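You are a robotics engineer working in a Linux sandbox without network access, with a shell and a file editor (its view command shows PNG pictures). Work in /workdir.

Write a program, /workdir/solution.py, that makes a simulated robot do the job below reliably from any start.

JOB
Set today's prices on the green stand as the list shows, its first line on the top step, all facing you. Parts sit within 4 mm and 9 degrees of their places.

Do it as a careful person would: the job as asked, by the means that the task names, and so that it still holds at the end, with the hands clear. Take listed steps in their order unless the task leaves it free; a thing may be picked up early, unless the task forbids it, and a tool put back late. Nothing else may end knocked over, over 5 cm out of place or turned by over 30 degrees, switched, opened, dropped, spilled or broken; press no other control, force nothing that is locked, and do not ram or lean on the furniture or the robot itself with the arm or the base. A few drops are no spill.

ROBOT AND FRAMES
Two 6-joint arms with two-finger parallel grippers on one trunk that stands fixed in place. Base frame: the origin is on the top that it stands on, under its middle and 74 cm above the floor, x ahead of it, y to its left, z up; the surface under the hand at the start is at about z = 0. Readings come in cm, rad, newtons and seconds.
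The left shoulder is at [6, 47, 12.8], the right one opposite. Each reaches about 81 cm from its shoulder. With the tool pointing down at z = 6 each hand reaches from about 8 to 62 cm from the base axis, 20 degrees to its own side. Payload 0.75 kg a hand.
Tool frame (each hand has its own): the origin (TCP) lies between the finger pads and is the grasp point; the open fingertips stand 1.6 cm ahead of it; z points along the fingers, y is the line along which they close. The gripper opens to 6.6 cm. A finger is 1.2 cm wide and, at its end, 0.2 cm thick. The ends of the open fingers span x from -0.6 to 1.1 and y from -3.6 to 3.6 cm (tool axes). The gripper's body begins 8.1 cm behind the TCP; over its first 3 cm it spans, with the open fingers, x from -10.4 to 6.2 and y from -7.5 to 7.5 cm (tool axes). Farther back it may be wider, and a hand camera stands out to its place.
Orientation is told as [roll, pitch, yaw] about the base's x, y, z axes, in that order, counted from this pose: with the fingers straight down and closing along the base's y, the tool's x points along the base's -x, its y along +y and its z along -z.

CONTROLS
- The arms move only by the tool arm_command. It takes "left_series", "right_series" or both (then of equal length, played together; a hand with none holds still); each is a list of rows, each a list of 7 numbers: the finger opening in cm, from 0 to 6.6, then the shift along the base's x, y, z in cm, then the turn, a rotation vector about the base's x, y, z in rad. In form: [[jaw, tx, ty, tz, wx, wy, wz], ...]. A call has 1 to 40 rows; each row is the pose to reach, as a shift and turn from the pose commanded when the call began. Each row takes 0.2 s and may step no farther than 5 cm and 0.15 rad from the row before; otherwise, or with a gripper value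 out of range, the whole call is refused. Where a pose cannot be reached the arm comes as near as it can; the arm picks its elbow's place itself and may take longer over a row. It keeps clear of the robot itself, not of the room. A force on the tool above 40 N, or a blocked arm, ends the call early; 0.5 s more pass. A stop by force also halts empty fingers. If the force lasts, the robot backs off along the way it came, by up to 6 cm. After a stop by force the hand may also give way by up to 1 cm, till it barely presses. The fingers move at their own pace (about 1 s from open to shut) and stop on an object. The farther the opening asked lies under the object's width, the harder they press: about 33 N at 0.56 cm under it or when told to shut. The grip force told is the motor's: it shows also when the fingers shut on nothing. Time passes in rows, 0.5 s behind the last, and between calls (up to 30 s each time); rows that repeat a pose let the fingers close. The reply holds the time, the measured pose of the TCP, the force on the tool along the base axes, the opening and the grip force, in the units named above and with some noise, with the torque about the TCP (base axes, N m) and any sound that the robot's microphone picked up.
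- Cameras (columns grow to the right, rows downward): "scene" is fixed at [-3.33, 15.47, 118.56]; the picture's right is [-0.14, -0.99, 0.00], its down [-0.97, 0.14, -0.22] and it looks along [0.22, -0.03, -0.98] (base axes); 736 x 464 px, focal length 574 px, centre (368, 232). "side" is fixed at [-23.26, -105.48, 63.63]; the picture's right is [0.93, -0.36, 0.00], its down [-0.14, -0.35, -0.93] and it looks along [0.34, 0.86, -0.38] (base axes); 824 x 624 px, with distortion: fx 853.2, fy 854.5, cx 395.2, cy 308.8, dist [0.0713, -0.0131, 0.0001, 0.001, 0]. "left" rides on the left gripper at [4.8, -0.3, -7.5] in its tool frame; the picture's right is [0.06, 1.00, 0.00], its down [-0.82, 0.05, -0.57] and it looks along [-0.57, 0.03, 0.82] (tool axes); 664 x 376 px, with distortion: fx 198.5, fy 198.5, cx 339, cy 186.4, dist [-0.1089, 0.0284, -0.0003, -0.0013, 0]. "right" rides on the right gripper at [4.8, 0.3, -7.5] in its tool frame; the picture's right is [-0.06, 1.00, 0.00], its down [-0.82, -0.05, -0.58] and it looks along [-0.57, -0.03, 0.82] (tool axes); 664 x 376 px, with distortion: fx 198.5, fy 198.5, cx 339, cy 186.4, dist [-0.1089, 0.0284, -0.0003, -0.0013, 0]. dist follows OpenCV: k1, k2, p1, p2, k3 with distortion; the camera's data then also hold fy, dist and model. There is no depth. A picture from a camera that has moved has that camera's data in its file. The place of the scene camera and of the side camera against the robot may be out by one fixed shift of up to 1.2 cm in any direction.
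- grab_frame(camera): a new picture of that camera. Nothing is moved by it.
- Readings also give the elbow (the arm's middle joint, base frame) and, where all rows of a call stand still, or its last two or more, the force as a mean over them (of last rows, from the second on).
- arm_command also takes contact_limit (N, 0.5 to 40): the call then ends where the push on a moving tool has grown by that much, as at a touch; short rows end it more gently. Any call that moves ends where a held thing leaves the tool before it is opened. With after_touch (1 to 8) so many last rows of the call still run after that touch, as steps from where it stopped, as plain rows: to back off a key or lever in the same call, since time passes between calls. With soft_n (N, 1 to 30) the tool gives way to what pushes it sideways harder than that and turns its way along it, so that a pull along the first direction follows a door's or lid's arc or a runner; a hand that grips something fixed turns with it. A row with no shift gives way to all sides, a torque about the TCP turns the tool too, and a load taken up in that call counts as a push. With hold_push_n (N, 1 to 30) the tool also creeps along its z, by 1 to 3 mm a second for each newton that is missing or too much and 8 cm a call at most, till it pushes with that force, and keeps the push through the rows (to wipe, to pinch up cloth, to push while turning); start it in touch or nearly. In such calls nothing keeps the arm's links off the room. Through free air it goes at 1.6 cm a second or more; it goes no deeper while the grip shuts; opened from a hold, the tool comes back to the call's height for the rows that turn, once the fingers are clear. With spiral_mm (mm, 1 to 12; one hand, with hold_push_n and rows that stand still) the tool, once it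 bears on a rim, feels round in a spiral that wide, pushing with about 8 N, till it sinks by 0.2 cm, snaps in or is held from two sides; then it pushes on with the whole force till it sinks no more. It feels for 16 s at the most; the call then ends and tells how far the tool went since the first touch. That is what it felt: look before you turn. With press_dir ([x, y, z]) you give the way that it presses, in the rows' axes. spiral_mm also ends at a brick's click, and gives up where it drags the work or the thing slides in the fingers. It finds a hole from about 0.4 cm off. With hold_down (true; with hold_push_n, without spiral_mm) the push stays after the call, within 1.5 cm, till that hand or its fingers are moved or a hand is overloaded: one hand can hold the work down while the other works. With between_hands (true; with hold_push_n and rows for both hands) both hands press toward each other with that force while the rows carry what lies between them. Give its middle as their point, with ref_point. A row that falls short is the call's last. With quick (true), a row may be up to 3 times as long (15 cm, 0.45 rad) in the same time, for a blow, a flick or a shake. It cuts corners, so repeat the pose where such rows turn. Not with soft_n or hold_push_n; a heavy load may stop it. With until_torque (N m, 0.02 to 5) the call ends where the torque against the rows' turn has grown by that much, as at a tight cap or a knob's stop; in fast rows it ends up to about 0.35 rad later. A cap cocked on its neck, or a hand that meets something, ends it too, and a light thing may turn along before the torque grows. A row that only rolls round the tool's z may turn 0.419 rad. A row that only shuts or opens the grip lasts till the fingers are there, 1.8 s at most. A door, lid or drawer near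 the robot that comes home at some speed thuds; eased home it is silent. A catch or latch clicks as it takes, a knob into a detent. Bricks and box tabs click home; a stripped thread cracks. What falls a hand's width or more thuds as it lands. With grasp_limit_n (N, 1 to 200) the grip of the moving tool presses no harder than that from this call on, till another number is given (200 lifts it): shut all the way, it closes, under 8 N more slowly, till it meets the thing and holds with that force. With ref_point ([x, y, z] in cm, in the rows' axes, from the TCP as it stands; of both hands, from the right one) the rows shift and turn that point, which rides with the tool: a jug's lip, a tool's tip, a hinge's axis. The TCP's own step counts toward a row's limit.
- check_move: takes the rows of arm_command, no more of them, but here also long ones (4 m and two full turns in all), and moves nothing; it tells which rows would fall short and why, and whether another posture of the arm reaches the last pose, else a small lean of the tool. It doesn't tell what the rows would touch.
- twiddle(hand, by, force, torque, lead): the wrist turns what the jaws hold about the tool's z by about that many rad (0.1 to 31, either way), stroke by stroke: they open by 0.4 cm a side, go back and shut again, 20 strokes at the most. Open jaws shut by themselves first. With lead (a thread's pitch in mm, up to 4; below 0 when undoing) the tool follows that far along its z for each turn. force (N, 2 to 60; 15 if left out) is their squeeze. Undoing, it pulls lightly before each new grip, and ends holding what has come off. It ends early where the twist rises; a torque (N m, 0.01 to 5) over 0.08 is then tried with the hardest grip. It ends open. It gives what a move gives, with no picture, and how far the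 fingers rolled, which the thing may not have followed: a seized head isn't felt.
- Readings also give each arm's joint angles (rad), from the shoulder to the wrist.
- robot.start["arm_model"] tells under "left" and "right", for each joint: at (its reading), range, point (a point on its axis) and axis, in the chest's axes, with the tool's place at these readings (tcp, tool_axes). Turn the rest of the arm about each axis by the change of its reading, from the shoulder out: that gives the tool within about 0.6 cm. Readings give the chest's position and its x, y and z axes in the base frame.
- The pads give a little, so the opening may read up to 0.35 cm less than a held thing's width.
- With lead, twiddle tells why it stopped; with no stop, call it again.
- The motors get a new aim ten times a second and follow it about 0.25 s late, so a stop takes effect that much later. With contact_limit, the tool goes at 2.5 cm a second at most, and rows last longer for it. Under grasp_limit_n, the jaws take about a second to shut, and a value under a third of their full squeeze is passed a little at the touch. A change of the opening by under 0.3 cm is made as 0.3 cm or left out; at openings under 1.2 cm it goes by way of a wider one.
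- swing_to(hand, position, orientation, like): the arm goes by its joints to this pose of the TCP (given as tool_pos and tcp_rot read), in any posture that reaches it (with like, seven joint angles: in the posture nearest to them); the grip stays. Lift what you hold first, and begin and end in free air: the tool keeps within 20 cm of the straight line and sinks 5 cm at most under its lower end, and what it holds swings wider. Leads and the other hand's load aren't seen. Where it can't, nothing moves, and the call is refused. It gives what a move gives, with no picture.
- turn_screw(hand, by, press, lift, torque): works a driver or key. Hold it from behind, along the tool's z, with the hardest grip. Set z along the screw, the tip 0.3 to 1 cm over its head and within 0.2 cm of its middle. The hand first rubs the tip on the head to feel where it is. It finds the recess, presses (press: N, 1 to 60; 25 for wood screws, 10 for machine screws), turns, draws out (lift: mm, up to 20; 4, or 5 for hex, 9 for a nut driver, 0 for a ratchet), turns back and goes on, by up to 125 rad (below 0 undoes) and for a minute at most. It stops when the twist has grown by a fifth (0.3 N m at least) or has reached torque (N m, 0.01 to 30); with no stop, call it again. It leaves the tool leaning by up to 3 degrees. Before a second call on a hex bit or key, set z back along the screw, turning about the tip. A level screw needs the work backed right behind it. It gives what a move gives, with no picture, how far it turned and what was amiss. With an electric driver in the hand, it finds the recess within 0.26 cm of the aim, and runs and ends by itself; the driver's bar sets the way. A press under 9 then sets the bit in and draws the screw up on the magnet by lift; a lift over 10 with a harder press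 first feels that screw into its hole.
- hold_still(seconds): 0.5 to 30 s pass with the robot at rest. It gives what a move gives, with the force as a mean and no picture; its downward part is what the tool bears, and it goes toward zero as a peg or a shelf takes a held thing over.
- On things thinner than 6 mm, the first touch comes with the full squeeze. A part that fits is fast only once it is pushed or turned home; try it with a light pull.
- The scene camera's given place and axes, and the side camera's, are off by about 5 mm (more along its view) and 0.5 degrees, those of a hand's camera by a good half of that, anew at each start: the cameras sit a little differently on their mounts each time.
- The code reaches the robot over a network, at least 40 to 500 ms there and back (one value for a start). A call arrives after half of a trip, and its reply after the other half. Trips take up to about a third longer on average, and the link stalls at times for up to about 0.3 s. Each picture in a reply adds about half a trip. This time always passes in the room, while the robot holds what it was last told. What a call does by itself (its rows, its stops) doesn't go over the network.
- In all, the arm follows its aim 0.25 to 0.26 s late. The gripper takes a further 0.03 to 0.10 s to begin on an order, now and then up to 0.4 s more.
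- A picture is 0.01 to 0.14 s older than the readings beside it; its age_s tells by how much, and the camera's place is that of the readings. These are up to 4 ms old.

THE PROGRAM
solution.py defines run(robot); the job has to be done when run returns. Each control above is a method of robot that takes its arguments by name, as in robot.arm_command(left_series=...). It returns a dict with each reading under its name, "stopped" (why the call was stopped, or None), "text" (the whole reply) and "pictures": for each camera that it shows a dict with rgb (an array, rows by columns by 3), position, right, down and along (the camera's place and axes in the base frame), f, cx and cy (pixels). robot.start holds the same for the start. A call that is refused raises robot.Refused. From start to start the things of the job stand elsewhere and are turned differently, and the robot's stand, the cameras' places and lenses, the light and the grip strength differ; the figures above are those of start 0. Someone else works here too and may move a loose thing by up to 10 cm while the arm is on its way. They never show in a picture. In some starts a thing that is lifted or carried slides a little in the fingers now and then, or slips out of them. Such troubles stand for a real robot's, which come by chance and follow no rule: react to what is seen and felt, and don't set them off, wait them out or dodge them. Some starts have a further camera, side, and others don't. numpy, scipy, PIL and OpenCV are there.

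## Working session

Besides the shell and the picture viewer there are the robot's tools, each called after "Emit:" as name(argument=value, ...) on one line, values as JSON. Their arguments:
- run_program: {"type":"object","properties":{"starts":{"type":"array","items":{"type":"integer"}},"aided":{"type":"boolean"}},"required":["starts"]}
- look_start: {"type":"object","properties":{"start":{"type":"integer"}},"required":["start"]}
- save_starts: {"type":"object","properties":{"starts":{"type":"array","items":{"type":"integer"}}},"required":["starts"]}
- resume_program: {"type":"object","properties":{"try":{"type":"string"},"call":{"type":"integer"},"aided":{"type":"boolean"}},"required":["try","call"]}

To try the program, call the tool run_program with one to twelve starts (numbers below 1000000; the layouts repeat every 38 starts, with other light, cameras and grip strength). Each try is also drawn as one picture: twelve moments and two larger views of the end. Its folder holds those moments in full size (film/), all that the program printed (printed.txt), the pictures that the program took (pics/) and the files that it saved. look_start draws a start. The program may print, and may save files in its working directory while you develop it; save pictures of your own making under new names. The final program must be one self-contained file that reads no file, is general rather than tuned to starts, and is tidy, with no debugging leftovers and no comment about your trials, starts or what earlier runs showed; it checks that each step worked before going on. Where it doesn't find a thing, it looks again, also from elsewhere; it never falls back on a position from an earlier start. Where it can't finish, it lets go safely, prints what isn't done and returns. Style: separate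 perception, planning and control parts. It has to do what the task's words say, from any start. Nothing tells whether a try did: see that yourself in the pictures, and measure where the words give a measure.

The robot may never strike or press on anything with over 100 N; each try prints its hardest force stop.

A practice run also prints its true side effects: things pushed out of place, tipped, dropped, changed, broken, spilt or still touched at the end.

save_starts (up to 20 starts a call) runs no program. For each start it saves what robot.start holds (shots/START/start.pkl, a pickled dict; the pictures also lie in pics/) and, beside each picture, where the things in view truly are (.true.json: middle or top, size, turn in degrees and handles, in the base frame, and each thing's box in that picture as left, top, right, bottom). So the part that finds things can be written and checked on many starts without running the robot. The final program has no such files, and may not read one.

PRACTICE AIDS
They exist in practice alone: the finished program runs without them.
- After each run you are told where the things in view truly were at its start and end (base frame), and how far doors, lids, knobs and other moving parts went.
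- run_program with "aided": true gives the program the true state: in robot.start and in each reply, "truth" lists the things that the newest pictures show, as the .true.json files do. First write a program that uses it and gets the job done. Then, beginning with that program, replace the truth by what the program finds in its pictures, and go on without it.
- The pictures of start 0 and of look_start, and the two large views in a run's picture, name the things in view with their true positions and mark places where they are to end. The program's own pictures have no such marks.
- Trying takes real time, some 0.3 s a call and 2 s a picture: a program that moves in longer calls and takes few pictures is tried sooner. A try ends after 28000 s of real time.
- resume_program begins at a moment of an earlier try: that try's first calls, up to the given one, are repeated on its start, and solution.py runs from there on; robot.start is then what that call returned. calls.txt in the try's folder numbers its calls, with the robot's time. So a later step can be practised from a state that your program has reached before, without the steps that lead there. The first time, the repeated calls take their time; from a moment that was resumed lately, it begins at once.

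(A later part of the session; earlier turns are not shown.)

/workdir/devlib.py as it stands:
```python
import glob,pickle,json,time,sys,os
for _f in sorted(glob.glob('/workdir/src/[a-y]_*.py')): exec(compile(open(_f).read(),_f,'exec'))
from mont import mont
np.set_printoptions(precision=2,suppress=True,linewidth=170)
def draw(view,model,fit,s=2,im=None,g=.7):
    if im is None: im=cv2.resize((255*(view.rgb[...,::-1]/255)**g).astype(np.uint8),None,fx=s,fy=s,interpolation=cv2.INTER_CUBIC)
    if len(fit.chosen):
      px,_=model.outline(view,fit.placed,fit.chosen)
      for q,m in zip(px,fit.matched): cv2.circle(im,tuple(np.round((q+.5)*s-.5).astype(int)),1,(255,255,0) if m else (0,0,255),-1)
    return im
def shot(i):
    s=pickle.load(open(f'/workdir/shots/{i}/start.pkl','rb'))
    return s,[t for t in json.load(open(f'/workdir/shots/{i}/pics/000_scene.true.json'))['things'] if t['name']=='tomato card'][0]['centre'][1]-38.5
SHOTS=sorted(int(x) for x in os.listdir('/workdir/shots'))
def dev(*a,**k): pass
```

```bash
cd /workdir && cat src/g_arm.py
```

```text
# =============================================================================
# Control: one arm, moved by its own readings
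# =============================================================================

class Trouble(Exception):
    """A step did not work."""


@contextlib.contextmanager
def attempt():
    """Tell of a step that does not work, and go on."""
    try:
        yield
    except Trouble as trouble:
        dev("trouble", text=str(trouble))  # DEV
        print(f"A step failed: {trouble}.")


class Chain:
    """The arm's kinematics."""

    TURNING = [0, 1, 3, 4, 5, 6]

    def __init__(self, start, side):
        model = start["arm_model"][side]
        chest = np.array(start["chest position"], float)
        self.rest = np.array(model["at"])[self.TURNING]
        self.points = np.array(model["point"])[self.TURNING] + chest
        self.axes = unit(np.array(model["axis"])[self.TURNING])
        self.tool = pose(model["tcp"] + chest, turn(turn_vector(np.array(model["tool_axes"]).T)))
        self.shoulder = self.points[1]
        self.wrist = transform(inverse(self.tool), self.points[4])

    def forward(self, joints):
        """The tool's pose, and how it shifts and turns with each joint."""
        frame, points, axes = np.eye(4), [], []
        for point, axis, angle in zip(self.points, self.axes, joints - self.rest):
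            points.append(transform(frame, point))
            axes.append(frame[:3, :3] @ axis)
            rotation = turn(axis * angle)
            frame = frame @ pose(point - rotation @ point, rotation)
        tool = frame @ self.tool
        return tool, np.hstack([np.cross(axes, tool[:3, 3] - points), axes]).T

    def solve(self, goal, joints):
        for _ in range(6):
            tool, jacobian = self.forward(joints)
            step = np.linalg.solve(jacobian.T @ jacobian + 1e-3 * np.eye(6), jacobian.T @ difference(goal, tool))
            joints = joints + step / max(1, np.abs(step).max() / 0.4)
        return joints

    def stretch(self, tool):
        """Distance from the shoulder to the wrist with the tool at this pose."""
        return np.linalg.norm(transform(tool, self.wrist) - self.shoulder)

    def drawn_in(self, tool, by):
        """A pose shifted level toward the shoulder."""
        return pose(by * unit((self.shoulder - tool[:3, 3]) * [1, 1, 0])) @ tool


class Friction:
    """Tracks how far each joint's command must lead before the joint follows.

    lead is the command's place within the joint's dead band and play is half that band's width;
    a small Kalman filter per joint corrects both whenever a joint is seen to slide or to stick.
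    """

    def __init__(self):
        self.play = np.array([4.0, 15.0, 7.0, 8.0, 5.0, 4.0]) * 1e-3
        self.lead = np.zeros(6)
        self.cover = np.zeros((6, 2, 2))
        self.travelled(np.zeros((1, 6)))

    def travelled(self, steps):
        """A long move was made, by these joint steps."""
        for step in steps:
            self.lead = np.clip(self.lead + step, -self.play, self.play)
        self.cover[:, 0, 1] = self.cover[:, 1, 0] = 0
        self.cover[:, 0, 0] = (0.35 * self.play) ** 2
        self.cover[:, 1, 1] = np.minimum(self.cover[:, 1, 1] + (0.15 * self.play) ** 2, (0.25 * self.play) ** 2)

    def slack(self, wanted):
        """What to add to the command before each joint starts to turn the wanted way."""
        way = np.sign(wanted)
        doubt = np.sqrt(np.maximum(self.cover[:, 0, 0] + self.cover[:, 1, 1] - 2 * way * self.cover[:, 0, 1], 0))
        pressing = self.lead - np.clip(self.lead, -1.15 * self.play, 1.15 * self.play)
        return way * np.maximum(self.play - way * (self.lead - pressing) - 0.5 * doubt, 0) - pressing

    def nudged(self, ordered, wanted, moved):
        self.lead += ordered - moved
        for joint, way in enumerate(np.sign(wanted)):
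            surplus = way * self.lead[joint] - self.play[joint]
            slid = way * moved[joint] > 5e-4
            if way == 0 or not (slid or surplus > 0):
                continue
            row = np.array([way, -1.0])
            cover = self.cover[joint] + np.diag([5e-4, 3e-4]) ** 2
            gain = cover @ row / (row @ cover @ row + 7e-4 ** 2)
            self.lead[joint] -= gain[0] * surplus
            self.play[joint] = np.clip(self.play[joint] - gain[1] * surplus, 1e-3, 0.04)
            self.cover[joint] = cover - np.outer(gain, row @ cover)


class Arm:
    """Turns poses and small corrections into rows for the robot."""

    def __init__(self, robot, side):
        self.robot, self.side = robot, side
        self.chain = Chain(robot.start, side)
        self.friction = Friction()
        self.note(robot.start)
        self.jaw = min(self.opening, WIDE_OPEN)

    def note(self, reply):
        angles = reply[self.side + "_tcp_rot"]
        self.reading = pose(reply[self.side + "_tool_pos"], Rotation.from_euler("xyz", angles).as_matrix() @ DOWN)
        self.joints = np.array(reply[self.side + "_joint angles"])[Chain.TURNING]
        self.opening = reply[self.side + "_gripper_width"]
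        self.force = np.array(reply[self.side + "_wrist_force"])  # DEV
        self.stopped = reply["stopped"] or ("out of reach" if "out of reach" in reply["text"] else None)

    def commanded(self):
        return self.chain.forward(self.joints + self.friction.lead)[0]

    def play(self, origin, poses):
        rows = [[float(self.jaw)] + difference(goal, origin).tolist() for goal in poses]
        try:
            self.note(self.robot.arm_command(**{self.side + "_series": rows}))
        except self.robot.Refused as refusal:
            raise Trouble(f"a move of the {self.side} arm was refused: {refusal}") from refusal

    def check(self):
        if self.stopped:
            raise Trouble(f"the {self.side} arm was stopped: {self.stopped}")

    def reaches(self, step):
        """Whether the arm could make this shift and turn."""
        reply = self.robot.check_move(**{self.side + "_series": [[float(self.jaw), *map(float, step)]]})
        return "short by" not in reply["text"]

    def travel(self, waypoints, pace=3.0):
        """Go through the waypoints, as far as they are in reach, in straight lines that start and end gently."""
        here = origin = self.commanded()
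        poses = []
        for waypoint in waypoints:
            goal = self.chain.drawn_in(waypoint, max(self.chain.stretch(waypoint) - FULL_STRETCH, 0))
            step = difference(goal, here)
            count = int(np.ceil(1.5 * max(np.linalg.norm(step[:3]) / pace, np.linalg.norm(step[3:]) / 0.14, 1)))
            shares = np.arange(1, count + 1) / count
            poses += [displaced(here, step * share * share * (3 - 2 * share)) for share in shares]
            here = goal
        poses.append(here)
        for first in range(0, len(poses), 40):
            part = poses[first:first + 40]
            joints = [self.joints + self.friction.lead]
            for goal in part:
                joints.append(self.chain.solve(goal, joints[-1]))
            self.play(origin, part)
            self.friction.travelled(np.diff(joints, axis=0))
            self.check()
            origin = part[-1]

    def nudge(self, step, point, tolerance, pace=0.6, free=True):
        """Shift and turn a point of the tool by a little, taking up each joint's slack first.

        Joints that would have to reverse are spared where the tolerance allows. Without free, the
        tool may meet something, so nothing is learnt from a joint that does not follow.
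        """
        tool, jacobian = self.chain.forward(self.joints)
        jacobian[:3] += np.cross(jacobian[3:].T, tool[:3, :3] @ point).T
        scaled, aim = jacobian / tolerance[:, None], step / tolerance
        options = []
        for used in itertools.product((1.0, 0.0), repeat=6):
            columns = scaled * used
            solver = np.linalg.solve(columns.T @ columns + 4 * np.eye(6), columns.T)
            scatter = (4e-4 * np.array(used) + 0.08 * np.abs(self.friction.slack(solver @ aim))) * scaled
            options.append((np.sum((scaled @ solver @ aim - aim) ** 2) + np.sum(scatter ** 2), solver))
        solver = min(options[:-1], key=lambda option: option[0])[1]
        wanted = solver @ aim
        outcome = difference(self.chain.forward(self.joints + wanted)[0] @ pose(point), tool @ pose(point))
        wanted += solver @ (scaled @ wanted - outcome / tolerance)
        slack = self.friction.slack(wanted)

        before, command = self.joints, self.joints + self.friction.lead
        count = int(np.ceil(max(np.linalg.norm(step[:3]) / pace, np.abs(wanted).max() / 0.05)))
        path = [*np.linspace(command, command + slack, 2 + int(np.abs(slack).max() / 0.035))[1:],
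                *np.linspace(command + slack, command + slack + wanted, 1 + count)[1:]]
        self.play(self.commanded(), [self.chain.forward(joints)[0] for joints in path + 2 * path[-1:]])
        if self.stopped or free and np.abs(wanted).max() > 0.06:
            self.friction.travelled([slack + wanted])
        else:
            self.friction.nudged(slack + wanted, wanted * free, self.joints - before)
        dev("nudge", side=self.side, wanted=wanted, slack=slack, moved=self.joints - before, play=self.friction.play.copy(), q=before, free=free)  # DEV
        self.check()

    def grip(self, jaw, rows=3):
        self.jaw, before = jaw, self.joints
        self.play(np.eye(4), [np.eye(4)] * rows)
        self.friction.nudged(np.zeros(6), np.zeros(6), self.joints - before)
```

```bash
cd /workdir && cat src/h_hand.py
```

```text
# =============================================================================
# Control: one hand, steered by its camera
# =============================================================================

GRASP_TOLERANCE = np.array([0.15, 0.3, 0.25, 0.035, 0.025, 0.025])
ENTRY_TOLERANCE = np.array([0.07, 0.07, 0.2, 0.025, 0.025, 0.025])
SEARCH_PATTERN = ((0, 0), (0, 0), (0, 0.2), (0, -0.2), (0.18, 0), (-0.18, 0), (0, 0.4), (0, -0.4))
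FRONT_VIEW = (6.5, 1, 9, 0.0)
ROUND_VIEWS = ((0, 0.5, 11, 0.0), (8, 0.5, 9, 0.0), (5, -1, 9, 0.25), (-4, 1.5, 11, 0.0))


class Hand:
    """An arm with its camera. Its poses are true ones: the readings, corrected by what was seen."""

    def __init__(self, robot, side):
        self.robot, self.side = robot, side
        self.arm = Arm(robot, side)
        self.stated_mount = self.mount = None
        self.errors, self.sight = [], None
        self.piece = self.hold = self.slide = None

    def picture(self):
        return View(self.robot.grab_frame(camera=self.side)["pictures"][self.side])

    def calibrate(self):
        """Find where the camera sits against the fingertips, which alone stay dark as the hand leans."""
        brightest = 0
        for lean, enough in ((0.0, 0.97), (-0.4, 0.97), (0.3, 0.85), (0.6, 0.7)):
            self.arm.travel([rest_pose(self.side, lean)])
            view = self.picture()
            view.rgb = brightest = np.maximum(view.rgb, brightest)
            self.stated_mount = inverse(self.arm.reading) @ view.pose
            fit = fit_model(view, FingerOutline(self.arm.opening), inverse(self.stated_mount), np.zeros(3),
                            [0.4, 0.4, 0.4, 0.005, 0.005, 0.005], 20)
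            dev("calib", side=self.side, share=fit.share, off=difference(self.stated_mount @ fit.placed, np.eye(4)))  # DEV
            if fit.share > enough:
                self.mount = inverse(fit.placed)
                return
        raise Trouble(f"the {self.side} camera does not show its fingers clearly")

    def error_near(self, tool):
        """The reading's error as last seen near this pose, and how near that was."""
        if not self.errors:
            return np.zeros(6), np.inf
        apart = [np.linalg.norm(difference(tool, seen) * [1, 1, 1, 20, 20, 20]) for seen, _ in self.errors]
        best = np.argmin(apart + 0.02 * np.arange(len(apart), 0, -1))
        return self.errors[best][1], apart[best]

    def tool(self):
        return displaced(self.arm.reading, self.error_near(self.arm.reading)[0])

    def travel(self, waypoints, pace=3.0):
        self.arm.travel([displaced(goal, -self.error_near(goal)[0]) for goal in waypoints], pace)

    def hover(self, goal, fixtures, top=0.0):
        """Go to a pose, or over it, with the fingers above this top and all that is known to stand on the way."""
        here = self.tool()
        height = max(top, skyline(fixtures, here[:3, 3], goal[:3, 3], 6.0)) + 2 + CLEARANCE
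        self.travel([raised(tool, max(height - tool[2, 3], 0)) for tool in (here, goal)], 4.5)

    def park(self):
        here = self.tool()
        if np.linalg.norm(difference(rest_pose(self.side), here)) > 5:
            self.travel([raised(here, max(20 - here[2, 3], 0)), rest_pose(self.side)], 4.5)

    def hide_fingers(self, view):
        view.hidden[:] = 0
        for sign, hull in itertools.product((-1, 1), FINGER_HULLS):
            opening = max(self.arm.opening, PIECE_THICKNESS)
            view.hide(transform(inverse(self.mount), finger_points(hull, opening, sign)), 2)

    def look(self, fixture):
        """Take a picture and find the tool's pose against a fixture, and a held piece's in the tool."""
        if self.sight and self.sight[0] is self.arm.reading and self.sight[1] is fixture:
            return self.sight[2:]
        model = fixture.model()
        for wide in (False, True):
            view = self.picture()
            self.hide_fingers(view)
            if self.piece:
                view.hide(transform(inverse(self.mount) @ self.hold, self.piece.corners()), 3)
            reading = view.pose @ inverse(self.stated_mount)
            error, apart = self.error_near(reading)
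            expected = displaced(reading, error)
            span = 56 if wide or apart > 25 else 24 if apart > 4 else 8
            fit = fit_model(view, model, inverse(expected @ self.mount) @ fixture.pose,
                            transform(inverse(fixture.pose), expected[:3, 3]),
                            np.array([1, 1, 1, 0.06, 0.06, 0.06]) * span / 24, span)
            tool = fixture.pose @ inverse(self.mount @ fit.placed)
            dev("look", side=self.side, name=fixture.name, model=model, fit=fit, tool=tool, jump=difference(tool, expected), error=difference(tool, reading), mount=self.mount, opening=self.arm.opening, span=span)  # DEV
            if fit.count >= 26 + span / 2 and fit.share >= 0.34 + span / 500:
                break
        else:
            raise Trouble(f"the {self.side} camera does not find the {fixture.name}")
        self.errors.append((reading, difference(tool, reading)))
        view.pose = tool @ self.mount
        self.hide_fingers(view)
        if self.piece:
            self.watch_piece(view, fixture)
        self.sight = (self.arm.reading, fixture, tool, view)
        return tool, view

    def look_from(self, places, spot, piece, fixtures):
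        """Views of a piece's likely spot, from places given as: ahead of it, beside it, over it, extra lean."""
        views, near = [], empty_slots(fixtures, spot)[0]
        point, top = np.r_[spot[:2], near.floor[2]] + MIDDLE, near.floor[2] + PIECE_HEIGHT
        lean = max(choose_lean(self.arm.chain, self.side, piece, near) - 0.25, 0)
        for ahead, across, along, extra_lean in places:
            axes = working_axes(self.side, lean + extra_lean)
            with attempt():
                self.hover(pose(point - [ahead, 0, 0] - axes @ [across, 0, along], axes), fixtures, top)
                views.append(self.look(near.fixture)[1])
        return views

    def holds(self):
        return abs(self.arm.opening - PIECE_THICKNESS + 0.1) < 0.25

    def watch_piece(self, view, fixture):
        """Follow the held piece as it slides in the fingers."""
        if not self.holds():
            raise Trouble(f"the piece has left the {self.side} hand")
        foot = foot_in_sight(view, self.slide, fixture)  # DEV
        corners = self.slide.observe(view, foot_in_sight(view, self.slide, fixture))
        self.hold = self.mount @ self.slide.placed()
        dev("held", corners=corners, foot=foot, step=self.slide.step.copy(), at=view.pose @ self.slide.placed())  # DEV

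    def error(self, fixture, goal):
        """Look how far the tool, or the foot of the piece that it holds, is from a pose."""
        tool, _ = self.look(fixture)
        dev("steer", error=difference(goal, tool @ self.hold if self.piece else tool), at=tool @ self.hold if self.piece else tool, held=bool(self.piece))  # DEV
        return difference(goal, tool @ self.hold if self.piece else tool)

    def nudge(self, step, tolerance, **options):
        self.arm.nudge(np.array(step, float), self.hold[:3, 3] if self.piece else np.zeros(3), tolerance, **options)

    def steer(self, fixture, goal, tolerance, tries):
        """Bring the tool, or the foot of the piece that it holds, to a pose."""
        for count in range(tries):
            error = self.error(fixture, goal)
            if np.all(np.abs(error) < tolerance * (1 + 0.15 * count)):
                return
            self.nudge(error, tolerance)
        raise Trouble(f"the {self.side} hand does not get to its place at the {fixture.name}")

    def reaches(self, goal):
        """Whether the tool can get to a pose and a little farther toward the arm's own base."""
        return self.arm.reaches(difference(self.arm.chain.drawn_in(goal, 0.5), self.tool()))

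    def pick(self, slot, lean, fixtures):
        """Take the piece that is at a slot, with this lean against it."""
        standing = slot.seat() @ slot.offset
        grasps = [standing @ grasp_pose(self.side, slot.piece, lean, inward) for inward in (0, 0.5, 1.0, 1.4)]
        self.arm.jaw = AJAR
        self.hover(grasps[0], fixtures)
        self.look(slot.fixture)
        grasp = next(filter(self.reaches, grasps[:-1]), grasps[-1])
        dev("grasp", inward=float(np.linalg.norm(grasp[:3, 3] - grasps[0][:3, 3])))  # DEV
        self.steer(slot.fixture, raised(grasp, 3.4), 2 * GRASP_TOLERANCE, 6)
        self.steer(slot.fixture, grasp, GRASP_TOLERANCE, 7)
        self.arm.grip(0.0, 4)
        dev("gripped", opening=self.arm.opening)  # DEV
        if not self.holds():
            slot.note(None)
            raise Trouble(f"the fingers did not close on the piece in {slot}")
        tool, view = self.look(slot.fixture)
        self.piece, self.hold = slot.piece, pinched(inverse(tool) @ standing)
        slot.note(None)
        pinch = transform(inverse(self.hold), PADS)[1]
        self.slide = Slide(self.piece, inverse(self.mount) @ self.hold, OUTWARD[self.side], pinch)
        self.slide.observe(view, False, SLOT_END_PLAY / 2)
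        self.nudge([0, 0, slot.depth + 1, 0, 0, 0], GRASP_TOLERANCE)

    def place(self, slot, fixtures, excess_lean=0.0):
        """Carry the held piece to a slot, lower it to the slot's floor and let go."""
        seat, here = set_down_pose(self.side, self.piece, slot, excess_lean), self.tool() @ self.hold
        height = carrying_height(fixtures, self.piece, here[:3, 3], seat[:3, 3])
        self.travel([raised(foot, height - foot[2, 3]) @ inverse(self.hold) for foot in (here, seat)])
        tolerance = ENTRY_TOLERANCE * [1, 1, 1, 1, 1, TILE_WIDTH / self.piece.width]
        self.steer(slot.fixture, raised(seat, height - seat[2, 3]), np.array([0.6, 0.4, 2, 0.05, 0.06, 0.06]), 5)
        self.steer(slot.fixture, raised(seat, slot.depth + 1.6), 4 * tolerance, 6)
        if not any(self.enter(slot, seat @ pose([*offset, 0]), tolerance) for offset in SEARCH_PATTERN):
            raise Trouble(f"the piece does not go into {slot}")
        self.let_go()

    def check_seat(self, slot, piece, fixtures):
        """See that a piece sits in a slot and note it there: a card by its rim, a tile by its digit."""
        if piece.width == CARD_WIDTH:
            seated = card_sits(self.look(slot.fixture)[1], slot, piece, OUTWARD[self.side])
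        else:
            views = self.look_from([FRONT_VIEW], slot.seat()[:3, 3], piece, fixtures)
            seated = any(tile_sits(view, slot, piece) for view in views)
        dev("seated", ok=seated)  # DEV
        if not seated:
            raise Trouble(f"the piece is not seen to sit in {slot}")
        slot.note(piece)

    def let_go(self):
        """Open the fingers and lift them clear."""
        self.arm.grip(AJAR)
        self.piece = None
        self.nudge([0, 0, 3.5, 0, 0, 0], GRASP_TOLERANCE, pace=1.0)

    def enter(self, slot, goal, tolerance):
        """Lower the piece into a slot by small, light steps. Where it is blocked, lift it and give False."""
        blocked, aim = 0, np.inf
        for count in range(16):
            error = self.error(slot.fixture, goal)
            over = -error[2] - slot.depth
            dev("force", force=self.arm.force, over=over, aim=aim)  # DEV
            if error[2] > -0.3:
                return True
            blocked += aim < 0 and over > aim + 0.3
            if blocked > 2:
                if over < -0.8:
                    return True
                break
            lined_up = np.all(np.delete(np.abs(error) < tolerance * (1.4 + 0.08 * count), 2))
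            if over < -0.45:
                aim = -slot.depth - 0.2 * blocked
            elif lined_up and over < 0.55:
                aim = over - 0.55 - 0.15 * blocked
            else:
                aim = min(max(0.45 * over, 0.2), over + 0.15)
            error[2] = aim - over
            self.nudge(error, tolerance, pace=0.4, free=aim > 0.1)
        self.nudge([0, 0, 0.6 - over, 0, 0, 0], tolerance, free=False)
        return False
```

```bash
cd /workdir && cat src/i_job.py
```

```text
# =============================================================================
# The job
# =============================================================================

RACK_VIEWS = ((-7, -5.5, 19), (-7, -3, 19), (-7.5, -8, 16), (-5, -5, 23), (-1, -5, 17), (4, 3, 22))
LIST_VIEWS = ((19, 33, 0.7, 0.0), (21, 35, 0.52, 0.0), (23, 38, 0.58, 0.0), (21, 30, 0.82, 0.0), (21, 30, 0.4, 0.0),
              (23, 36, 0.55, 0.45), (23, 28, 0.55, -0.4))
EXTRA_LEANS = (0.0, 0.0, 0.07, -0.05, 0.03, 0.0, 0.05)


class Job:
    """What is known about the table, and the steps of the job."""

    def __init__(self, robot):
        self.robot = robot
        self.hands = {side: Hand(robot, side) for side in OUTWARD}
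        self.stand, self.racks = make_stand(), {side: make_rack(side) for side in OUTWARD}
        self.fixtures = [self.stand, *self.racks.values()]
        self.lines, self.done = None, []

    def fixed_views(self):
        """New pictures from the cameras that stand still, each taken when it is asked for."""
        for camera in ("scene", "side"):
            if camera in self.robot.start["pictures"]:
                yield View(self.robot.grab_frame(camera=camera)["pictures"][camera])

    def use(self, side):
        """A hand, with the other one out of its way."""
        for other, hand in self.hands.items():
            if other != side:
                hand.park()
        return self.hands[side]

    def find_fixtures(self):
        """Find the stand and the racks with the fixed cameras, the hands out of their view."""
        missing = list(self.fixtures)
        for shift in ([0, 0, 0], [-6, 6, 4]):
            for side, hand in self.hands.items():
                hand.arm.travel([pose(np.multiply(shift, [1, OUTWARD[side], 1])) @ rest_pose(side)], 4.5)
            for view in self.fixed_views():
                for fixture in list(missing):
                    found, share = find_fixture(view, fixture)
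                    dev("fixture", name=fixture.name, share=share, at=None if found is None else found[:3, 3])  # DEV
                    if share > 0.55:
                        fixture.pose = found
                        missing.remove(fixture)
                if not missing:
                    return
        raise Trouble(f"the {missing[0].name} is not to be seen")

    def survey_rack(self, side, thorough):
        """Read the tiles and the cards in a rack, from as many places as that takes or, if thorough, from all."""
        rack = self.racks[side]
        front = rack.slots[0].mouth[0]
        for x, y, z in ((-front, 1.5, 26), *RACK_VIEWS):
            if not thorough and all(slot.piece.legibility > WELL_READ for slot in rack.slots if slot.piece):
                return
            with attempt():
                hand = self.use(side)
                hand.arm.jaw = AJAR
                hand.travel([rack.pose @ pose([front + x, y * OUTWARD[side], z], working_axes(side))], 4.5)
                _, view = hand.look(rack)
                for slot in rack.slots:
                    read_slot(view, slot)
                dev("rack", seen=str([None if s.piece is None else (s.piece.digit, round(float(s.piece.legibility), 2)) if s.width == 4 else round(hue(s.piece.colour)) for s in rack.slots]))  # DEV

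    def list_views(self):
        """Pictures that may show the list: the fixed cameras' first, then the hands'."""
        yield from self.fixed_views()
        for side, (x, y, pitch, yaw) in itertools.product(OUTWARD, LIST_VIEWS):
            axes = turn([0, 0, yaw * OUTWARD[side]]) @ turn([0, -pitch, 0]) @ DOWN
            with attempt():
                hand = self.use(side)
                hand.arm.jaw = WIDE_OPEN
                hand.travel([pose([x, y * OUTWARD[side], 38], axes)], 4.5)
            yield self.hands[side].picture()

    def survey(self):
        """Read the racks and the list, and again from elsewhere while a piece that the list asks for is not found."""
        for thorough in (False, True):
            for side in ("right", "left"):
                self.survey_rack(side, thorough)
            for self.lines in read_lists(self.list_views()):
                if len(self.plan()) == len(self.stand.slots):
                    return
        if self.lines is None:
            raise Trouble("the price list cannot be read")

    def plan(self):
        chains = {side: hand.arm.chain for side, hand in self.hands.items()}
        return plan_moves(self.lines, self.stand, self.racks, chains)

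    def move(self, side, source, target):
        """Bring a piece into its slot of the stand.

        One look checks a smooth first try. After any other, the piece is measured from all round.
        If it has fallen too far over to be held upright, it is first turned up where it is.
        """
        hand, piece = self.use(side), source.piece
        for count, extra_lean in enumerate(EXTRA_LEANS):
            lean = grasp_lean(side, source.offset, choose_lean(hand.arm.chain, side, piece, target) + extra_lean)
            excess_lean = lean - np.clip(lean, *LEAN_RANGE)
            dev("move", side=side, src=(source.row, source.column), dst=(target.row, target.column), lean=np.degrees(lean), seat=target.seat(), stand=self.stand.pose)  # DEV
            with attempt():
                hand.pick(source, lean, self.fixtures)
                hand.place(source if excess_lean else target, self.fixtures, excess_lean)
                if count == 0:
                    hand.check_seat(target, piece, self.fixtures)
            if not target.is_seated():
                source = self.recover(hand, piece, source)
            if target.is_seated():
                self.done.append(target)
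                return
            with attempt():
                hand.park()
                self.find_fixtures()

    def recover(self, hand, piece, source):
        """Free the hand, putting what it still holds back into its rack. Gives the slot that the piece is at."""
        for slot in sorted(reversed(self.racks[hand.side].slots), key=lambda slot: slot is not source):
            if hand.piece and hand.holds() and slot.piece is None and slot.width == piece.width:
                with attempt():
                    hand.place(slot, self.fixtures)
        spot = hand.tool()[:3, 3]
        with attempt():
            hand.let_go()
        return source if source.piece is piece else self.find_piece(hand, piece, [spot, source.seat()[:3, 3]])

    def find_piece(self, hand, piece, spots):
        """Search round these spots for a piece that has fallen or sits askew, and note it at the nearest slot."""
        for spot in (*spots, np.mean(spots, 0) + [-2, 0, 0]):
            views = hand.look_from(ROUND_VIEWS, spot, piece, self.fixtures)
            found = find_standing(views, self.fixtures, piece, spot) if len(views) > 1 else None
            if found is not None:
                slot = empty_slots(self.fixtures, found[:3, 3])[0]
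                slot.note(piece, offset=inverse(slot.seat()) @ found)
                return slot
        raise Trouble("the lost piece is not seen standing where the fingers could take it")

    def do(self):
        self.find_fixtures()
        for hand in self.hands.values():
            hand.calibrate()
        self.survey()
        for move in self.plan():
            with attempt():
                self.move(*move)

    def finish(self):
        """Take the hands away and tell what is left undone."""
        for hand in self.hands.values():
            with attempt():
                hand.park()
        next(self.fixed_views())  # DEV
        undone = [slot for slot in self.stand.slots if slot not in self.done]
        for slot in undone:
            print(f"Not done: {slot} " + ("has a piece that was not seen to sit right." if slot.piece else "is empty."))
        if not undone:
            print("The prices are set.")


def run(robot):
    job = Job(robot)
    with attempt():
        job.do()
    job.finish()
```

```bash
cd /workdir && cat lg.py; python lg.py 024_start150 965 1060 | cut -c1-260 | head -80
```

```text
"""usage: lg.py RUN [from to kinds]  -> prints log;  lg.py RUN pic i j k -> v/a.png overlays for log entries"""
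from devlib import *
def load(run):
    d=glob.glob(f'/workdir/runs/*{run}')[0];L=pickle.load(open(d+'/log.pkl','rb'))
    files=[f for f in sorted(glob.glob(d+'/pics/*.png'),key=lambda f:int(os.path.basename(f).split('_')[0])) if not os.path.basename(f).startswith('000')]
    n=0;cur=None
    for k,e in L:
        if k=='grab_frame':
            cur=dict(e['reply']['pictures'][e['args']['camera']]);cur['file']=files[n] if n<len(files) else None;n+=1
        e['pic']=cur
    return L
def getview(e):
    p=dict(e['pic']);p['rgb']=cv2.imread(p['file'])[...,::-1];return View(p)
def getmodel(e,sp=.4):
    m=e['model'];return Model(list(zip(m['low'],m['high'],m['top'],m['side'],m['trust'])),sp)
def getfit(e): f=e['fit'];return Fit(f['placed'],f['chosen'],f['matched'])
def f6(v): return '[%5.2f %5.2f %5.2f |%5.1f %5.1f %5.1f]'%(*v[:3],*np.degrees(v[3:]))
def mi(v): return ' '.join('%d'%round(x*1000) for x in v)
def line(k,e):
    if k=='look': return f"{e['side'][0]} {e['name'][:7]} n{e['fit']['count']} {e['fit']['share']:.2f} jump{f6(e['jump'])} sp{e['span']}"
    if k=='held': return f"c{e['corners']} foot{int(e['foot'])} step{np.round(e['step']*[1,1,57.3],2)}" 
    if k=='steer': return f6(e['error'])
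    if k=='nudge': return f"w {mi(e['wanted'])} | m {mi(e['moved'])} | s {mi(e['slack'])} | p {mi(e['play'])}"
    if k=='arm_command': return e['reply']['stopped'] or ([l for l in e['reply']['text'].split('\n') if 'sound' in l or 'heard' in l] or None)
    if k in('grab_frame','start'): return None
    return ' '.join(f'{a}={np.round(b,2) if isinstance(b,(float,np.ndarray)) else b}' for a,b in e.items() if a!='pic' and np.ndim(b)<2 and not isinstance(b,dict))
if __name__=='__main__':
    L=load(sys.argv[1]);a=sys.argv[2:]
    if a and a[0] in('pic','zoom','raw'):
        ims=[]
        for i in map(int,a[1:]):
            k,e=L[i];v=getview(e);s=2 if a[0]=='pic' else 4
            im=draw(v,getmodel(e,.2 if k=='held' else .4),getfit(e),s) if 'fit' in e and a[0]!='raw' else draw(v,None,Fit(None),s)
            ims.append(im[:480,340:1000] if s==2 else im[0:1080,1140:1560])
        cv2.imwrite('/workdir/v/a.png',mont(ims,min(3,len(ims)),660,480) if s==2 else mont(ims,len(ims),280,720))
    else:
        for i,(k,e) in list(enumerate(L))[int(a[0]) if a else 0:int(a[1]) if len(a)>1 else None]:
            if len(a)>2 and k not in a[2:]: continue
            t=line(k,e)
            if t: print(i,k,t)
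965 nudge w 0 19 0 6 0 -18 | m -2 0 3 13 -4 -18 | s 0 -17 0 10 0 2 | p 4 22 10 2 6 2
967 look r green s n158 0.93 jump[ 0.00 -0.02  0.01 | -0.1   0.0  -0.1] sp8
968 held c2 foot0 step[ -0.    -0.42 -10.29]
969 steer [-0.09 -0.12 -0.70 | -0.6   0.3   0.4]
970 force force=[-1.5 -6.  10.9] over=-0.9 aim=-2.0
973 nudge w 0 -42 -51 -52 83 66 | m 3 -37 -45 -57 86 73 | s 0 -38 -3 6 -1 -6 | p 4 22 10 2 6 2
976 look r green s n318 0.81 jump[ 0.09 -0.07  0.16 |  0.1  -0.2  -0.0] sp24
977 sits digit=2 wanted=1 legibility=0.0
978 seated ok=False
979 trouble text=the piece is not seen to sit in slot 2 of step 3 of the green stand
982 nudge w 0 17 -146 0 127 2 | m 4 28 -162 -2 135 4 | s 0 0 0 0 0 0 | p 4 22 10 2 6 2
985 look r green s n370 0.84 jump[-0.01  0.05 -0.04 |  0.1  -0.1  -0.2] sp8
988 look r green s n341 0.81 jump[ 0.09 -0.03  0.42 |  0.0  -0.4  -0.8] sp24
991 look r green s n384 0.83 jump[ 0.39 -0.05  0.13 |  0.2  -1.1  -1.1] sp24
994 look r green s n289 0.82 jump[ 0.05 -0.10 -0.01 |  0.2  -0.3   0.3] sp8
995 found score=0.71 known=0 centre=[27.42 10.41  8.26] turn=[49.6   0.94 -0.65] spot=[21.27  8.7  17.68] near=green stand views=4
1000 fixture name=green stand share=0.82 at=[24.95 10.13  0.  ]
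1001 fixture name=left rack share=0.83 at=[21.91 38.84  0.  ]
1002 fixture name=right rack share=0.79 at=[ 24.62 -18.4    0.  ]
1003 move side=right src=(2, 1) dst=(2, 1) lean=-7.77
1006 look r green s n235 0.91 jump[-0.09  0.07 -0.03 |  0.1   0.2   0.2] sp8
1008 grasp inward=0.0
1009 steer [ 0.17  0.44 -1.38 |  1.7   0.5   1.0]
1011 nudge w -9 24 19 63 -48 -71 | m -8 26 17 54 -47 -64 | s -7 0 17 0 0 -3 | p 4 22 10 2 6 2
1013 look r green s n219 0.90 jump[-0.00  0.06 -0.03 |  0.0   0.0  -0.1] sp8
1014 steer [-0.24  0.02  0.09 |  0.6   0.3   0.6]
1015 steer [-0.24  0.02 -3.31 |  0.6   0.3   0.6]
1017 nudge w 0 36 59 66 -86 -80 | m -2 28 70 63 -89 -76 | s 0 0 0 0 0 0 | p 4 22 10 2 6 2
1019 look r green s n198 0.92 jump[ 0.04  0.05 -0.04 |  0.0  -0.0  -0.1] sp8
1020 steer [-0.16  0.18  0.03 |  0.4   0.3   0.7]
1022 gripped opening=0.38
1024 look r green s n107 0.94 jump[ 0.01 -0.01  0.00 | -0.1  -0.0  -0.1] sp8
1026 nudge w 0 -32 -37 -38 61 48 | m 0 -21 -52 -38 66 47 | s 0 -40 -12 12 7 -13 | p 4 22 10 2 6 2
1029 look r green s n214 0.89 jump[ 0.00 -0.14 -0.54 |  0.2   0.4   0.8] sp24
1030 held c1 foot0 step[-0.03 -0.03 -0.04]
1031 steer [ 3.95  9.63 -0.32 | -0.9  -1.2  -1.3]
1032 trouble text=a move of the right arm was refused: the rows must be a list of 1 to 40 entries
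1035 look r right r n257 0.76 jump[-0.25 -0.06 -0.43 |  0.4   1.4   0.8] sp24
1036 held c1 foot0 step[-0.04 -0.04 -0.06]
1037 steer [ 0.42 -0.12  0.35 | -0.5  -2.2  -0.6]
1038 steer [ 0.42 -0.12 -5.35 | -0.5  -2.2  -0.6]
1040 nudge w 8 0 178 -30 -224 51 | m 8 -7 185 -32 -223 44 | s 7 0 0 0 0 3 | p 4 22 10 2 6 2
1042 look r right r n214 0.90 jump[-0.06  0.13  0.02 | -0.4  -0.1  -0.4] sp24
1043 held c1 foot0 step[-0.05 -0.05 -0.05]
1044 steer [ 0.18  0.01 -0.19 | -1.4   1.0  -0.1]
1045 steer [ 0.18  0.01 -2.99 | -1.4   1.0  -0.1]
1046 force force=[1.6 3.6 0.1] over=1.79 aim=inf
1048 nudge w 0 25 0 -6 -11 2 | m 2 28 5 -3 -16 5 | s 0 40 0 0 0 0 | p 4 20 10 3 5 1
1050 look r right r n208 0.87 jump[-0.02 -0.05 -0.09 |  0.1   0.0  -0.2] sp8
1051 held c1 foot0 step[-0.03 -0.04 -0.06]
1052 steer [ 0.18  0.08 -1.64 | -0.5   0.5  -0.0]
1053 force force=[-1.1 -0.5  0.4] over=0.44 aim=0.8
1055 nudge w 0 6 0 -4 -8 0 | m 0 8 0 -7 0 0 | s 0 0 0 0 0 0 | p 4 19 10 3 6 1
1057 look r right r n211 0.87 jump[-0.03 -0.01  0.03 |  0.1  -0.0  -0.0] sp8
1058 held c2 foot0 step[-0.16  0.55  7.74]
1059 steer [ 0.10 -0.22 -2.00 | -7.9   0.6  -0.2]
```

```bash
cd /workdir && cat src/d_stray.py; grep -n "def tile_sits" -A22 src/*.py; grep -n "def card_sits" -A22 src/*.py
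```

```text
# =============================================================================
# Perception: a piece that has fallen, searched for in several views at once
# =============================================================================

SIDES = np.array([[0, 1, 0], [0, 0, 1], [0, -1, 0], [0, 0, -1]])
BLURS = (2.2, 1.4, 0.9)
RESTING_WAYS = ((0.12, 0.0, 0.02), (0.8, 0.0, 0.35), (1.2, 1.25, 0.2), (1.2, -1.25, 0.2))


class Evidence:
    """What one view holds of a fallen piece: edges that nothing known explains, and its colour."""

    def __init__(self, view, fixtures, piece):
        self.view, self.eye = view, view.pose[:3, 3]
        smooth = cv2.GaussianBlur(view.rgb, (0, 0), 0.9)
        across, down = (cv2.Sobel(tint(smooth), -1, *order) for order in ((1, 0), (0, 1)))
        edges = cv2.Canny(np.int16(1000 * across), np.int16(1000 * down), 55, 110, L2gradient=True) / 255
        known = np.zeros(edges.shape, np.uint8)
        pixels = np.stack(np.meshgrid(np.arange(0, view.width, 2), np.arange(0, view.height, 2)), -1) + 0.5
        rays, depth = unit(view.rays(pixels.reshape(-1, 2))), np.inf
        for fixture in fixtures:
            placed, model = inverse(view.pose) @ fixture.pose, fixture.model(0.08)
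            for pixel in model.outline(view, placed, model.edges(view, placed)[0])[0]:
                cv2.circle(known, np.int32(pixel + 0.5).tolist(), 1, 1, -1)
            depth = np.minimum(depth, model.cast(inverse(placed)[:3, 3], rays @ placed[:3, :3])[0])
        self.depth = depth.reshape(pixels.shape[:2])
        doubled = np.angle(np.sum((across + 1j * down) ** 2, 2))
        edges = np.dstack([np.cos(doubled), np.sin(doubled)]) * (edges * (1 - 0.6 * known))[..., None]
        self.edges = {blur: 2.5 * blur * cv2.GaussianBlur(edges, (0, 0), blur) @ [1, 1j] for blur in BLURS}
        bare = [fixture.colour if (seen := bare_colour(view, fixture)) is None else seen for fixture in fixtures]
        own, other = (np.min([np.linalg.norm(chroma(smooth) - chroma(colour), axis=2) for colour in colours], 0)
                      for colours in ((piece.colour, WHITE), bare))
        self.likeness = np.clip(3 * other / (own + other) - 0.7, 0, 1)

    def sample(self, image, points):
        """An image's values at points of the base frame, whether they are in sight, and their pixels."""
        local = np.float32(points - self.eye) @ np.float32(self.view.pose[:3, :3])
        pixels = self.view.project(local) + 0.5
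        shown = self.view.shows(pixels)
        columns, rows = np.moveaxis(pixels.astype(int) * shown[..., None], -1, 0)
        shown &= np.linalg.norm(local, axis=-1) < self.depth[rows // 2, columns // 2] + 0.3
        return image[rows, columns], shown, pixels

    def weigh(self, size, centres, axes, rims, blur):
        """For boxes of this size: how much of their outline is matched, how much shows, and how alike they look."""
        eye = np.einsum("ni,nij->nj", self.eye - centres, axes)
        side_shows = np.sign(eye @ SIDES.T - np.abs(SIDES) @ size / 2)
        faces = np.stack([side_shows ** 2, -side_shows]) * np.sign(eye[:, :1]) * size[0] / 2
        edges, shown, pixels = self.sample(self.edges[blur], rims + faces[..., None, None] * axes[:, None, None, :, 0])
        doubled = 2 * np.angle(np.gradient(pixels @ [1, 1j], axis=-1))
        matched = np.clip(-np.real(edges * np.exp(-1j * doubled)), -0.2, 0.8) * shown
        alike, inner_shown, _ = self.sample(self.likeness, 0.3 * centres[:, None] + 0.7 * rims[:, :, 0])
        return matched.mean((0, 2, 3)), shown.mean((0, 2, 3)), np.where(inner_shown, alike, 0.8).mean(1)


def ground(fixtures, points, slots=()):
    """The height of the table, the step or, for the slots given, the slot's floor under each point."""
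    heights = np.zeros(points.shape[:-1])
    for fixture in fixtures:
        x, y, _ = np.moveaxis(transform(inverse(fixture.pose), points), -1, 0)
        levels = [(low, high, high[2]) for low, high, *_ in fixture.steps]
        levels += [(*slot.opening()[:2], slot.floor[2]) for slot in fixture.slots if slot in slots]
        for low, high, height in levels:
            heights[(x > low[0]) & (x < high[0]) & (y > low[1]) & (y < high[1])] = height
    return heights


def rim_points(size, centres, axes, shares):
    """Points along the four sides of boxes, at these shares of the way from each side's middle to its end."""
    rim = (SIDES[:, None] + np.cross(SIDES, [1, 0, 0])[:, None] * shares[:, None]) * size / 2
    return centres[:, None, None] + np.einsum("nij,skj->nski", axes, rim)


def empty_slots(fixtures, spot):
    """The empty slots, those nearest to a spot first."""
    return sorted((slot for fixture in fixtures for slot in fixture.slots if slot.piece is None),
                  key=lambda slot: np.linalg.norm(slot.seat()[:2, 3] - spot[:2]))


class Search:
    """Looks for a piece that has a corner in one of some empty slots: seated, cocked or over on its side."""

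    def __init__(self, views, fixtures, piece, slots):
        self.fixtures, self.slots, self.size = fixtures, slots, piece.high - piece.low
        self.evidence = [Evidence(view, fixtures, piece) for view in views]
        self.dice = np.random.default_rng(0)

    def gap(self, centres, axes):
        """How far the piece would have to sink from each of these poses till it rests."""
        points = rim_points(self.size, centres, axes, np.linspace(-1, 1, 6, endpoint=False))
        return np.min(points[..., 2] - ground(self.fixtures, points, self.slots), (1, 2))

    def doubt(self, centres, axes):
        """What speaks against these poses: floating, toppling, or a lowest corner that is in none of the slots."""
        floating = np.clip(np.abs(self.gap(centres, axes)) - 0.2, 0, 1.5)
        toppling = np.maximum(-axes[:, 2, 2], 0) + np.maximum(0.92 - axes[:, 0, 0], 0)
        lowest = centres - np.einsum("nij,nj->ni", axes, np.sign(axes[:, 2]) * self.size * [0, 0.5, 0.5])
        beyond = [np.abs(transform(inverse(slot.seat()), lowest)) - [0.45, slot.width / 2 + 0.4, 0.7]
                  for slot in self.slots]
        return 0.1 * floating + 3 * toppling + 0.3 * np.maximum(beyond, 0).sum(-1).min(0)

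    def score(self, centres, axes, blur):
        rims = rim_points(self.size, centres, axes, np.linspace(-0.83, 0.83, 6))
        rims[..., 2] = np.maximum(rims[..., 2], ground(self.fixtures, rims))
        matched, shown, alike = np.mean([each.weigh(self.size, centres, axes, rims, blur) for each in self.evidence], 0)
        return matched / np.maximum(shown, 0.5) + 0.3 * alike - self.doubt(centres, axes)

    def guesses(self, slot, shift, roll, sway, count=1000):
        """Poses at rest in a slot, scattered by a shift along it and a sway round a roll; the best come first."""
        angles = self.dice.normal([roll, 0, 0], [sway, 0.12, 0.04], (count, 3))
        axes = slot.seat()[:3, :3] @ turn(angles * [0, 1, 1]) @ turn(angles * [1, 0, 0])
        centres = self.dice.normal(slot.seat()[:3, 3], [0.15, shift, 0], (count, 3)) + axes @ MIDDLE * [1, 0.3, 1]
        centres[:, 2] -= self.gap(centres, axes)
        best = np.argsort(-self.score(centres, axes, BLURS[0]))
        return centres[best], axes[best]

    def climb(self, centres, axes, stride, blur):
        """Try small changes to each pose and keep the best of each; the best poses come first."""
        steps = self.dice.normal(0, stride, (len(centres), 200 // len(centres), 6))
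        steps[:, 0] = 0
        centres = (centres[:, None] + steps[..., :3]).reshape(-1, 3)
        axes = turn(steps[..., 3:].reshape(-1, 3) / 3) @ np.repeat(axes, steps.shape[1], 0)
        scores = self.score(centres, axes, blur).reshape(steps.shape[:2])
        best = (scores.argmax(1) + steps.shape[1] * np.arange(len(scores)))[np.argsort(-scores.max(1))]
        return centres[best], axes[best]

    def candidates(self):
        """For each slot and way to rest in it, the best pose and its score, with either end as the foot."""
        for slot, way in itertools.product(self.slots, RESTING_WAYS):
            centres, axes = self.guesses(slot, *way)
            for blur, keep in zip(BLURS, (8, 4, 2)):
                for stride in np.geomspace(0.07, 0.02, 6) * blur:
                    centres, axes = self.climb(centres[:keep], axes[:keep], stride, blur)
            for ends in ([1, 1, 1], [1, -1, -1]):
                yield pose(centres[0], axes[0] * ends) @ pose(-MIDDLE), self.score(centres, axes, BLURS[-1])[0]


def digit_support(views, piece, standing):
    """What the views read on a tile at this pose: its own digit speaks for the pose, another one against it."""
    readings = [read_tile(view, inverse(view.pose) @ standing) for view in views if piece.width == TILE_WIDTH]
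    digits = {digit for digit, legibility in readings if legibility}
    return 0.1 if piece.digit in digits else -0.3 if digits else 0.0


def find_standing(views, fixtures, piece, spot):
    """The pose of a piece in one of the slots near a spot, borne out by its digit or its rim's colour; or None.

    The digit tells which end is the foot; failing that, it is the lower end or the one nearer to the spot.
    """
    rated = []
    for found, score in Search(views, fixtures, piece, empty_slots(fixtures, spot)[:3]).candidates():
        score += digit_support(views, piece, found)
        score += 0.05 * np.mean([shows_rim(view, inverse(view.pose) @ found, piece) for view in views])
        rated.append((found, score + 0.02 * (found[2, 2] - np.linalg.norm(found[:2, 3] - spot[:2]))))
    found, score = max(rated, key=lambda candidate: candidate[1])
    dev("found", score=score, known=0, centre=transform(found, MIDDLE), turn=np.degrees(turn_vector(found[:3, :3])), found=found, spot=spot, piece=piece, near=empty_slots(fixtures, spot)[0].fixture.name, views=len(views), fixtures={f.name: (f.pose, [s.piece and (s.piece.width, s.piece.colour, s.trust) for s in f.slots]) for f in fixtures})  # DEV
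    return found if score > 0.68 and found[2, 2] > -0.4 else None
src/e_read.py:155:def tile_sits(view, slot, tile):
src/e_read.py-156-    """Whether a view from the front shows a tile's digit upright and where it is when the tile is seated."""
src/e_read.py-157-    digit, legibility = read_tile(view, inverse(view.pose) @ slot.seat())
src/e_read.py-158-    dev("sits", digit=digit, wanted=tile.digit, legibility=legibility)  # DEV
src/e_read.py-159-    return digit == tile.digit and legibility > WELL_READ
src/e_read.py-160-
src/e_read.py-161-
src/e_read.py-162-def bare_colour(view, fixture):
src/e_read.py-163-    """The colour that the tops of a fixture's steps have in a view."""
src/e_read.py-164-    placed = inverse(view.pose) @ fixture.pose
src/e_read.py-165-    spots = np.array([slot.mouth + [x, y, 0] for slot in fixture.slots for x in (-1.1, 1.1) for y in (-1.5, 0, 1.5)])
src/e_read.py-166-    eye = inverse(placed)[:3, 3]
src/e_read.py-167-    in_sight = fixture.model().cast(eye, unit(spots - eye))[0] > np.linalg.norm(spots - eye, axis=1) - 0.1
src/e_read.py-168-    return view.median_colour(transform(placed, spots[in_sight]))
src/e_read.py-169-
src/e_read.py-170-
src/e_read.py-171-def read_card(view, slot):
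src/e_read.py-172-    """Note a card by its rim's colour, as seen from above. A slot is empty if its dark mouth and bare wood show."""
src/e_read.py-173-    placed, top = inverse(view.pose) @ slot.seat(), Piece(CARD_WIDTH).top()
src/e_read.py-174-    eye = inverse(placed)[:3, 3] - [0, 0, PIECE_HEIGHT]
src/e_read.py-175-    rim, mouth = (view.median_colour(transform(placed, top - [0, 0, drop])) for drop in (0, PIECE_HEIGHT - slot.depth))
src/e_read.py-176-    wood = bare_colour(view, slot.fixture)
src/e_read.py-177-    if any(colour is None for colour in (rim, mouth, wood)) or abs(eye[0]) > 0.5 * eye[2]:
src/d_piece.py:102:def card_sits(view, slot, card, near):
src/d_piece.py-103-    """Whether a view from over a slot shows both top corners of a card where they are when it is seated."""
src/d_piece.py-104-    for lean in (0.0, -0.035, 0.035, -0.07, 0.07):
src/d_piece.py-105-        placed = inverse(view.pose) @ slot.seat() @ pose(axes=turn([0, lean, 0]))
src/d_piece.py-106-        if not shows_rim(view, placed, card):
src/d_piece.py-107-            continue
src/d_piece.py-108-        slide = Slide(card, placed, near)
src/d_piece.py-109-        corners = slide.observe(view, False, SLOT_END_PLAY)
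src/d_piece.py-110-        dev("stands", lean=lean, corners=corners, step=slide.step)  # DEV
src/d_piece.py-111-        if corners == 2 and np.all(np.abs(slide.step) < [0.35, 0.35, 0.07]):
src/d_piece.py-112-            return True
src/d_piece.py-113-    return False
```

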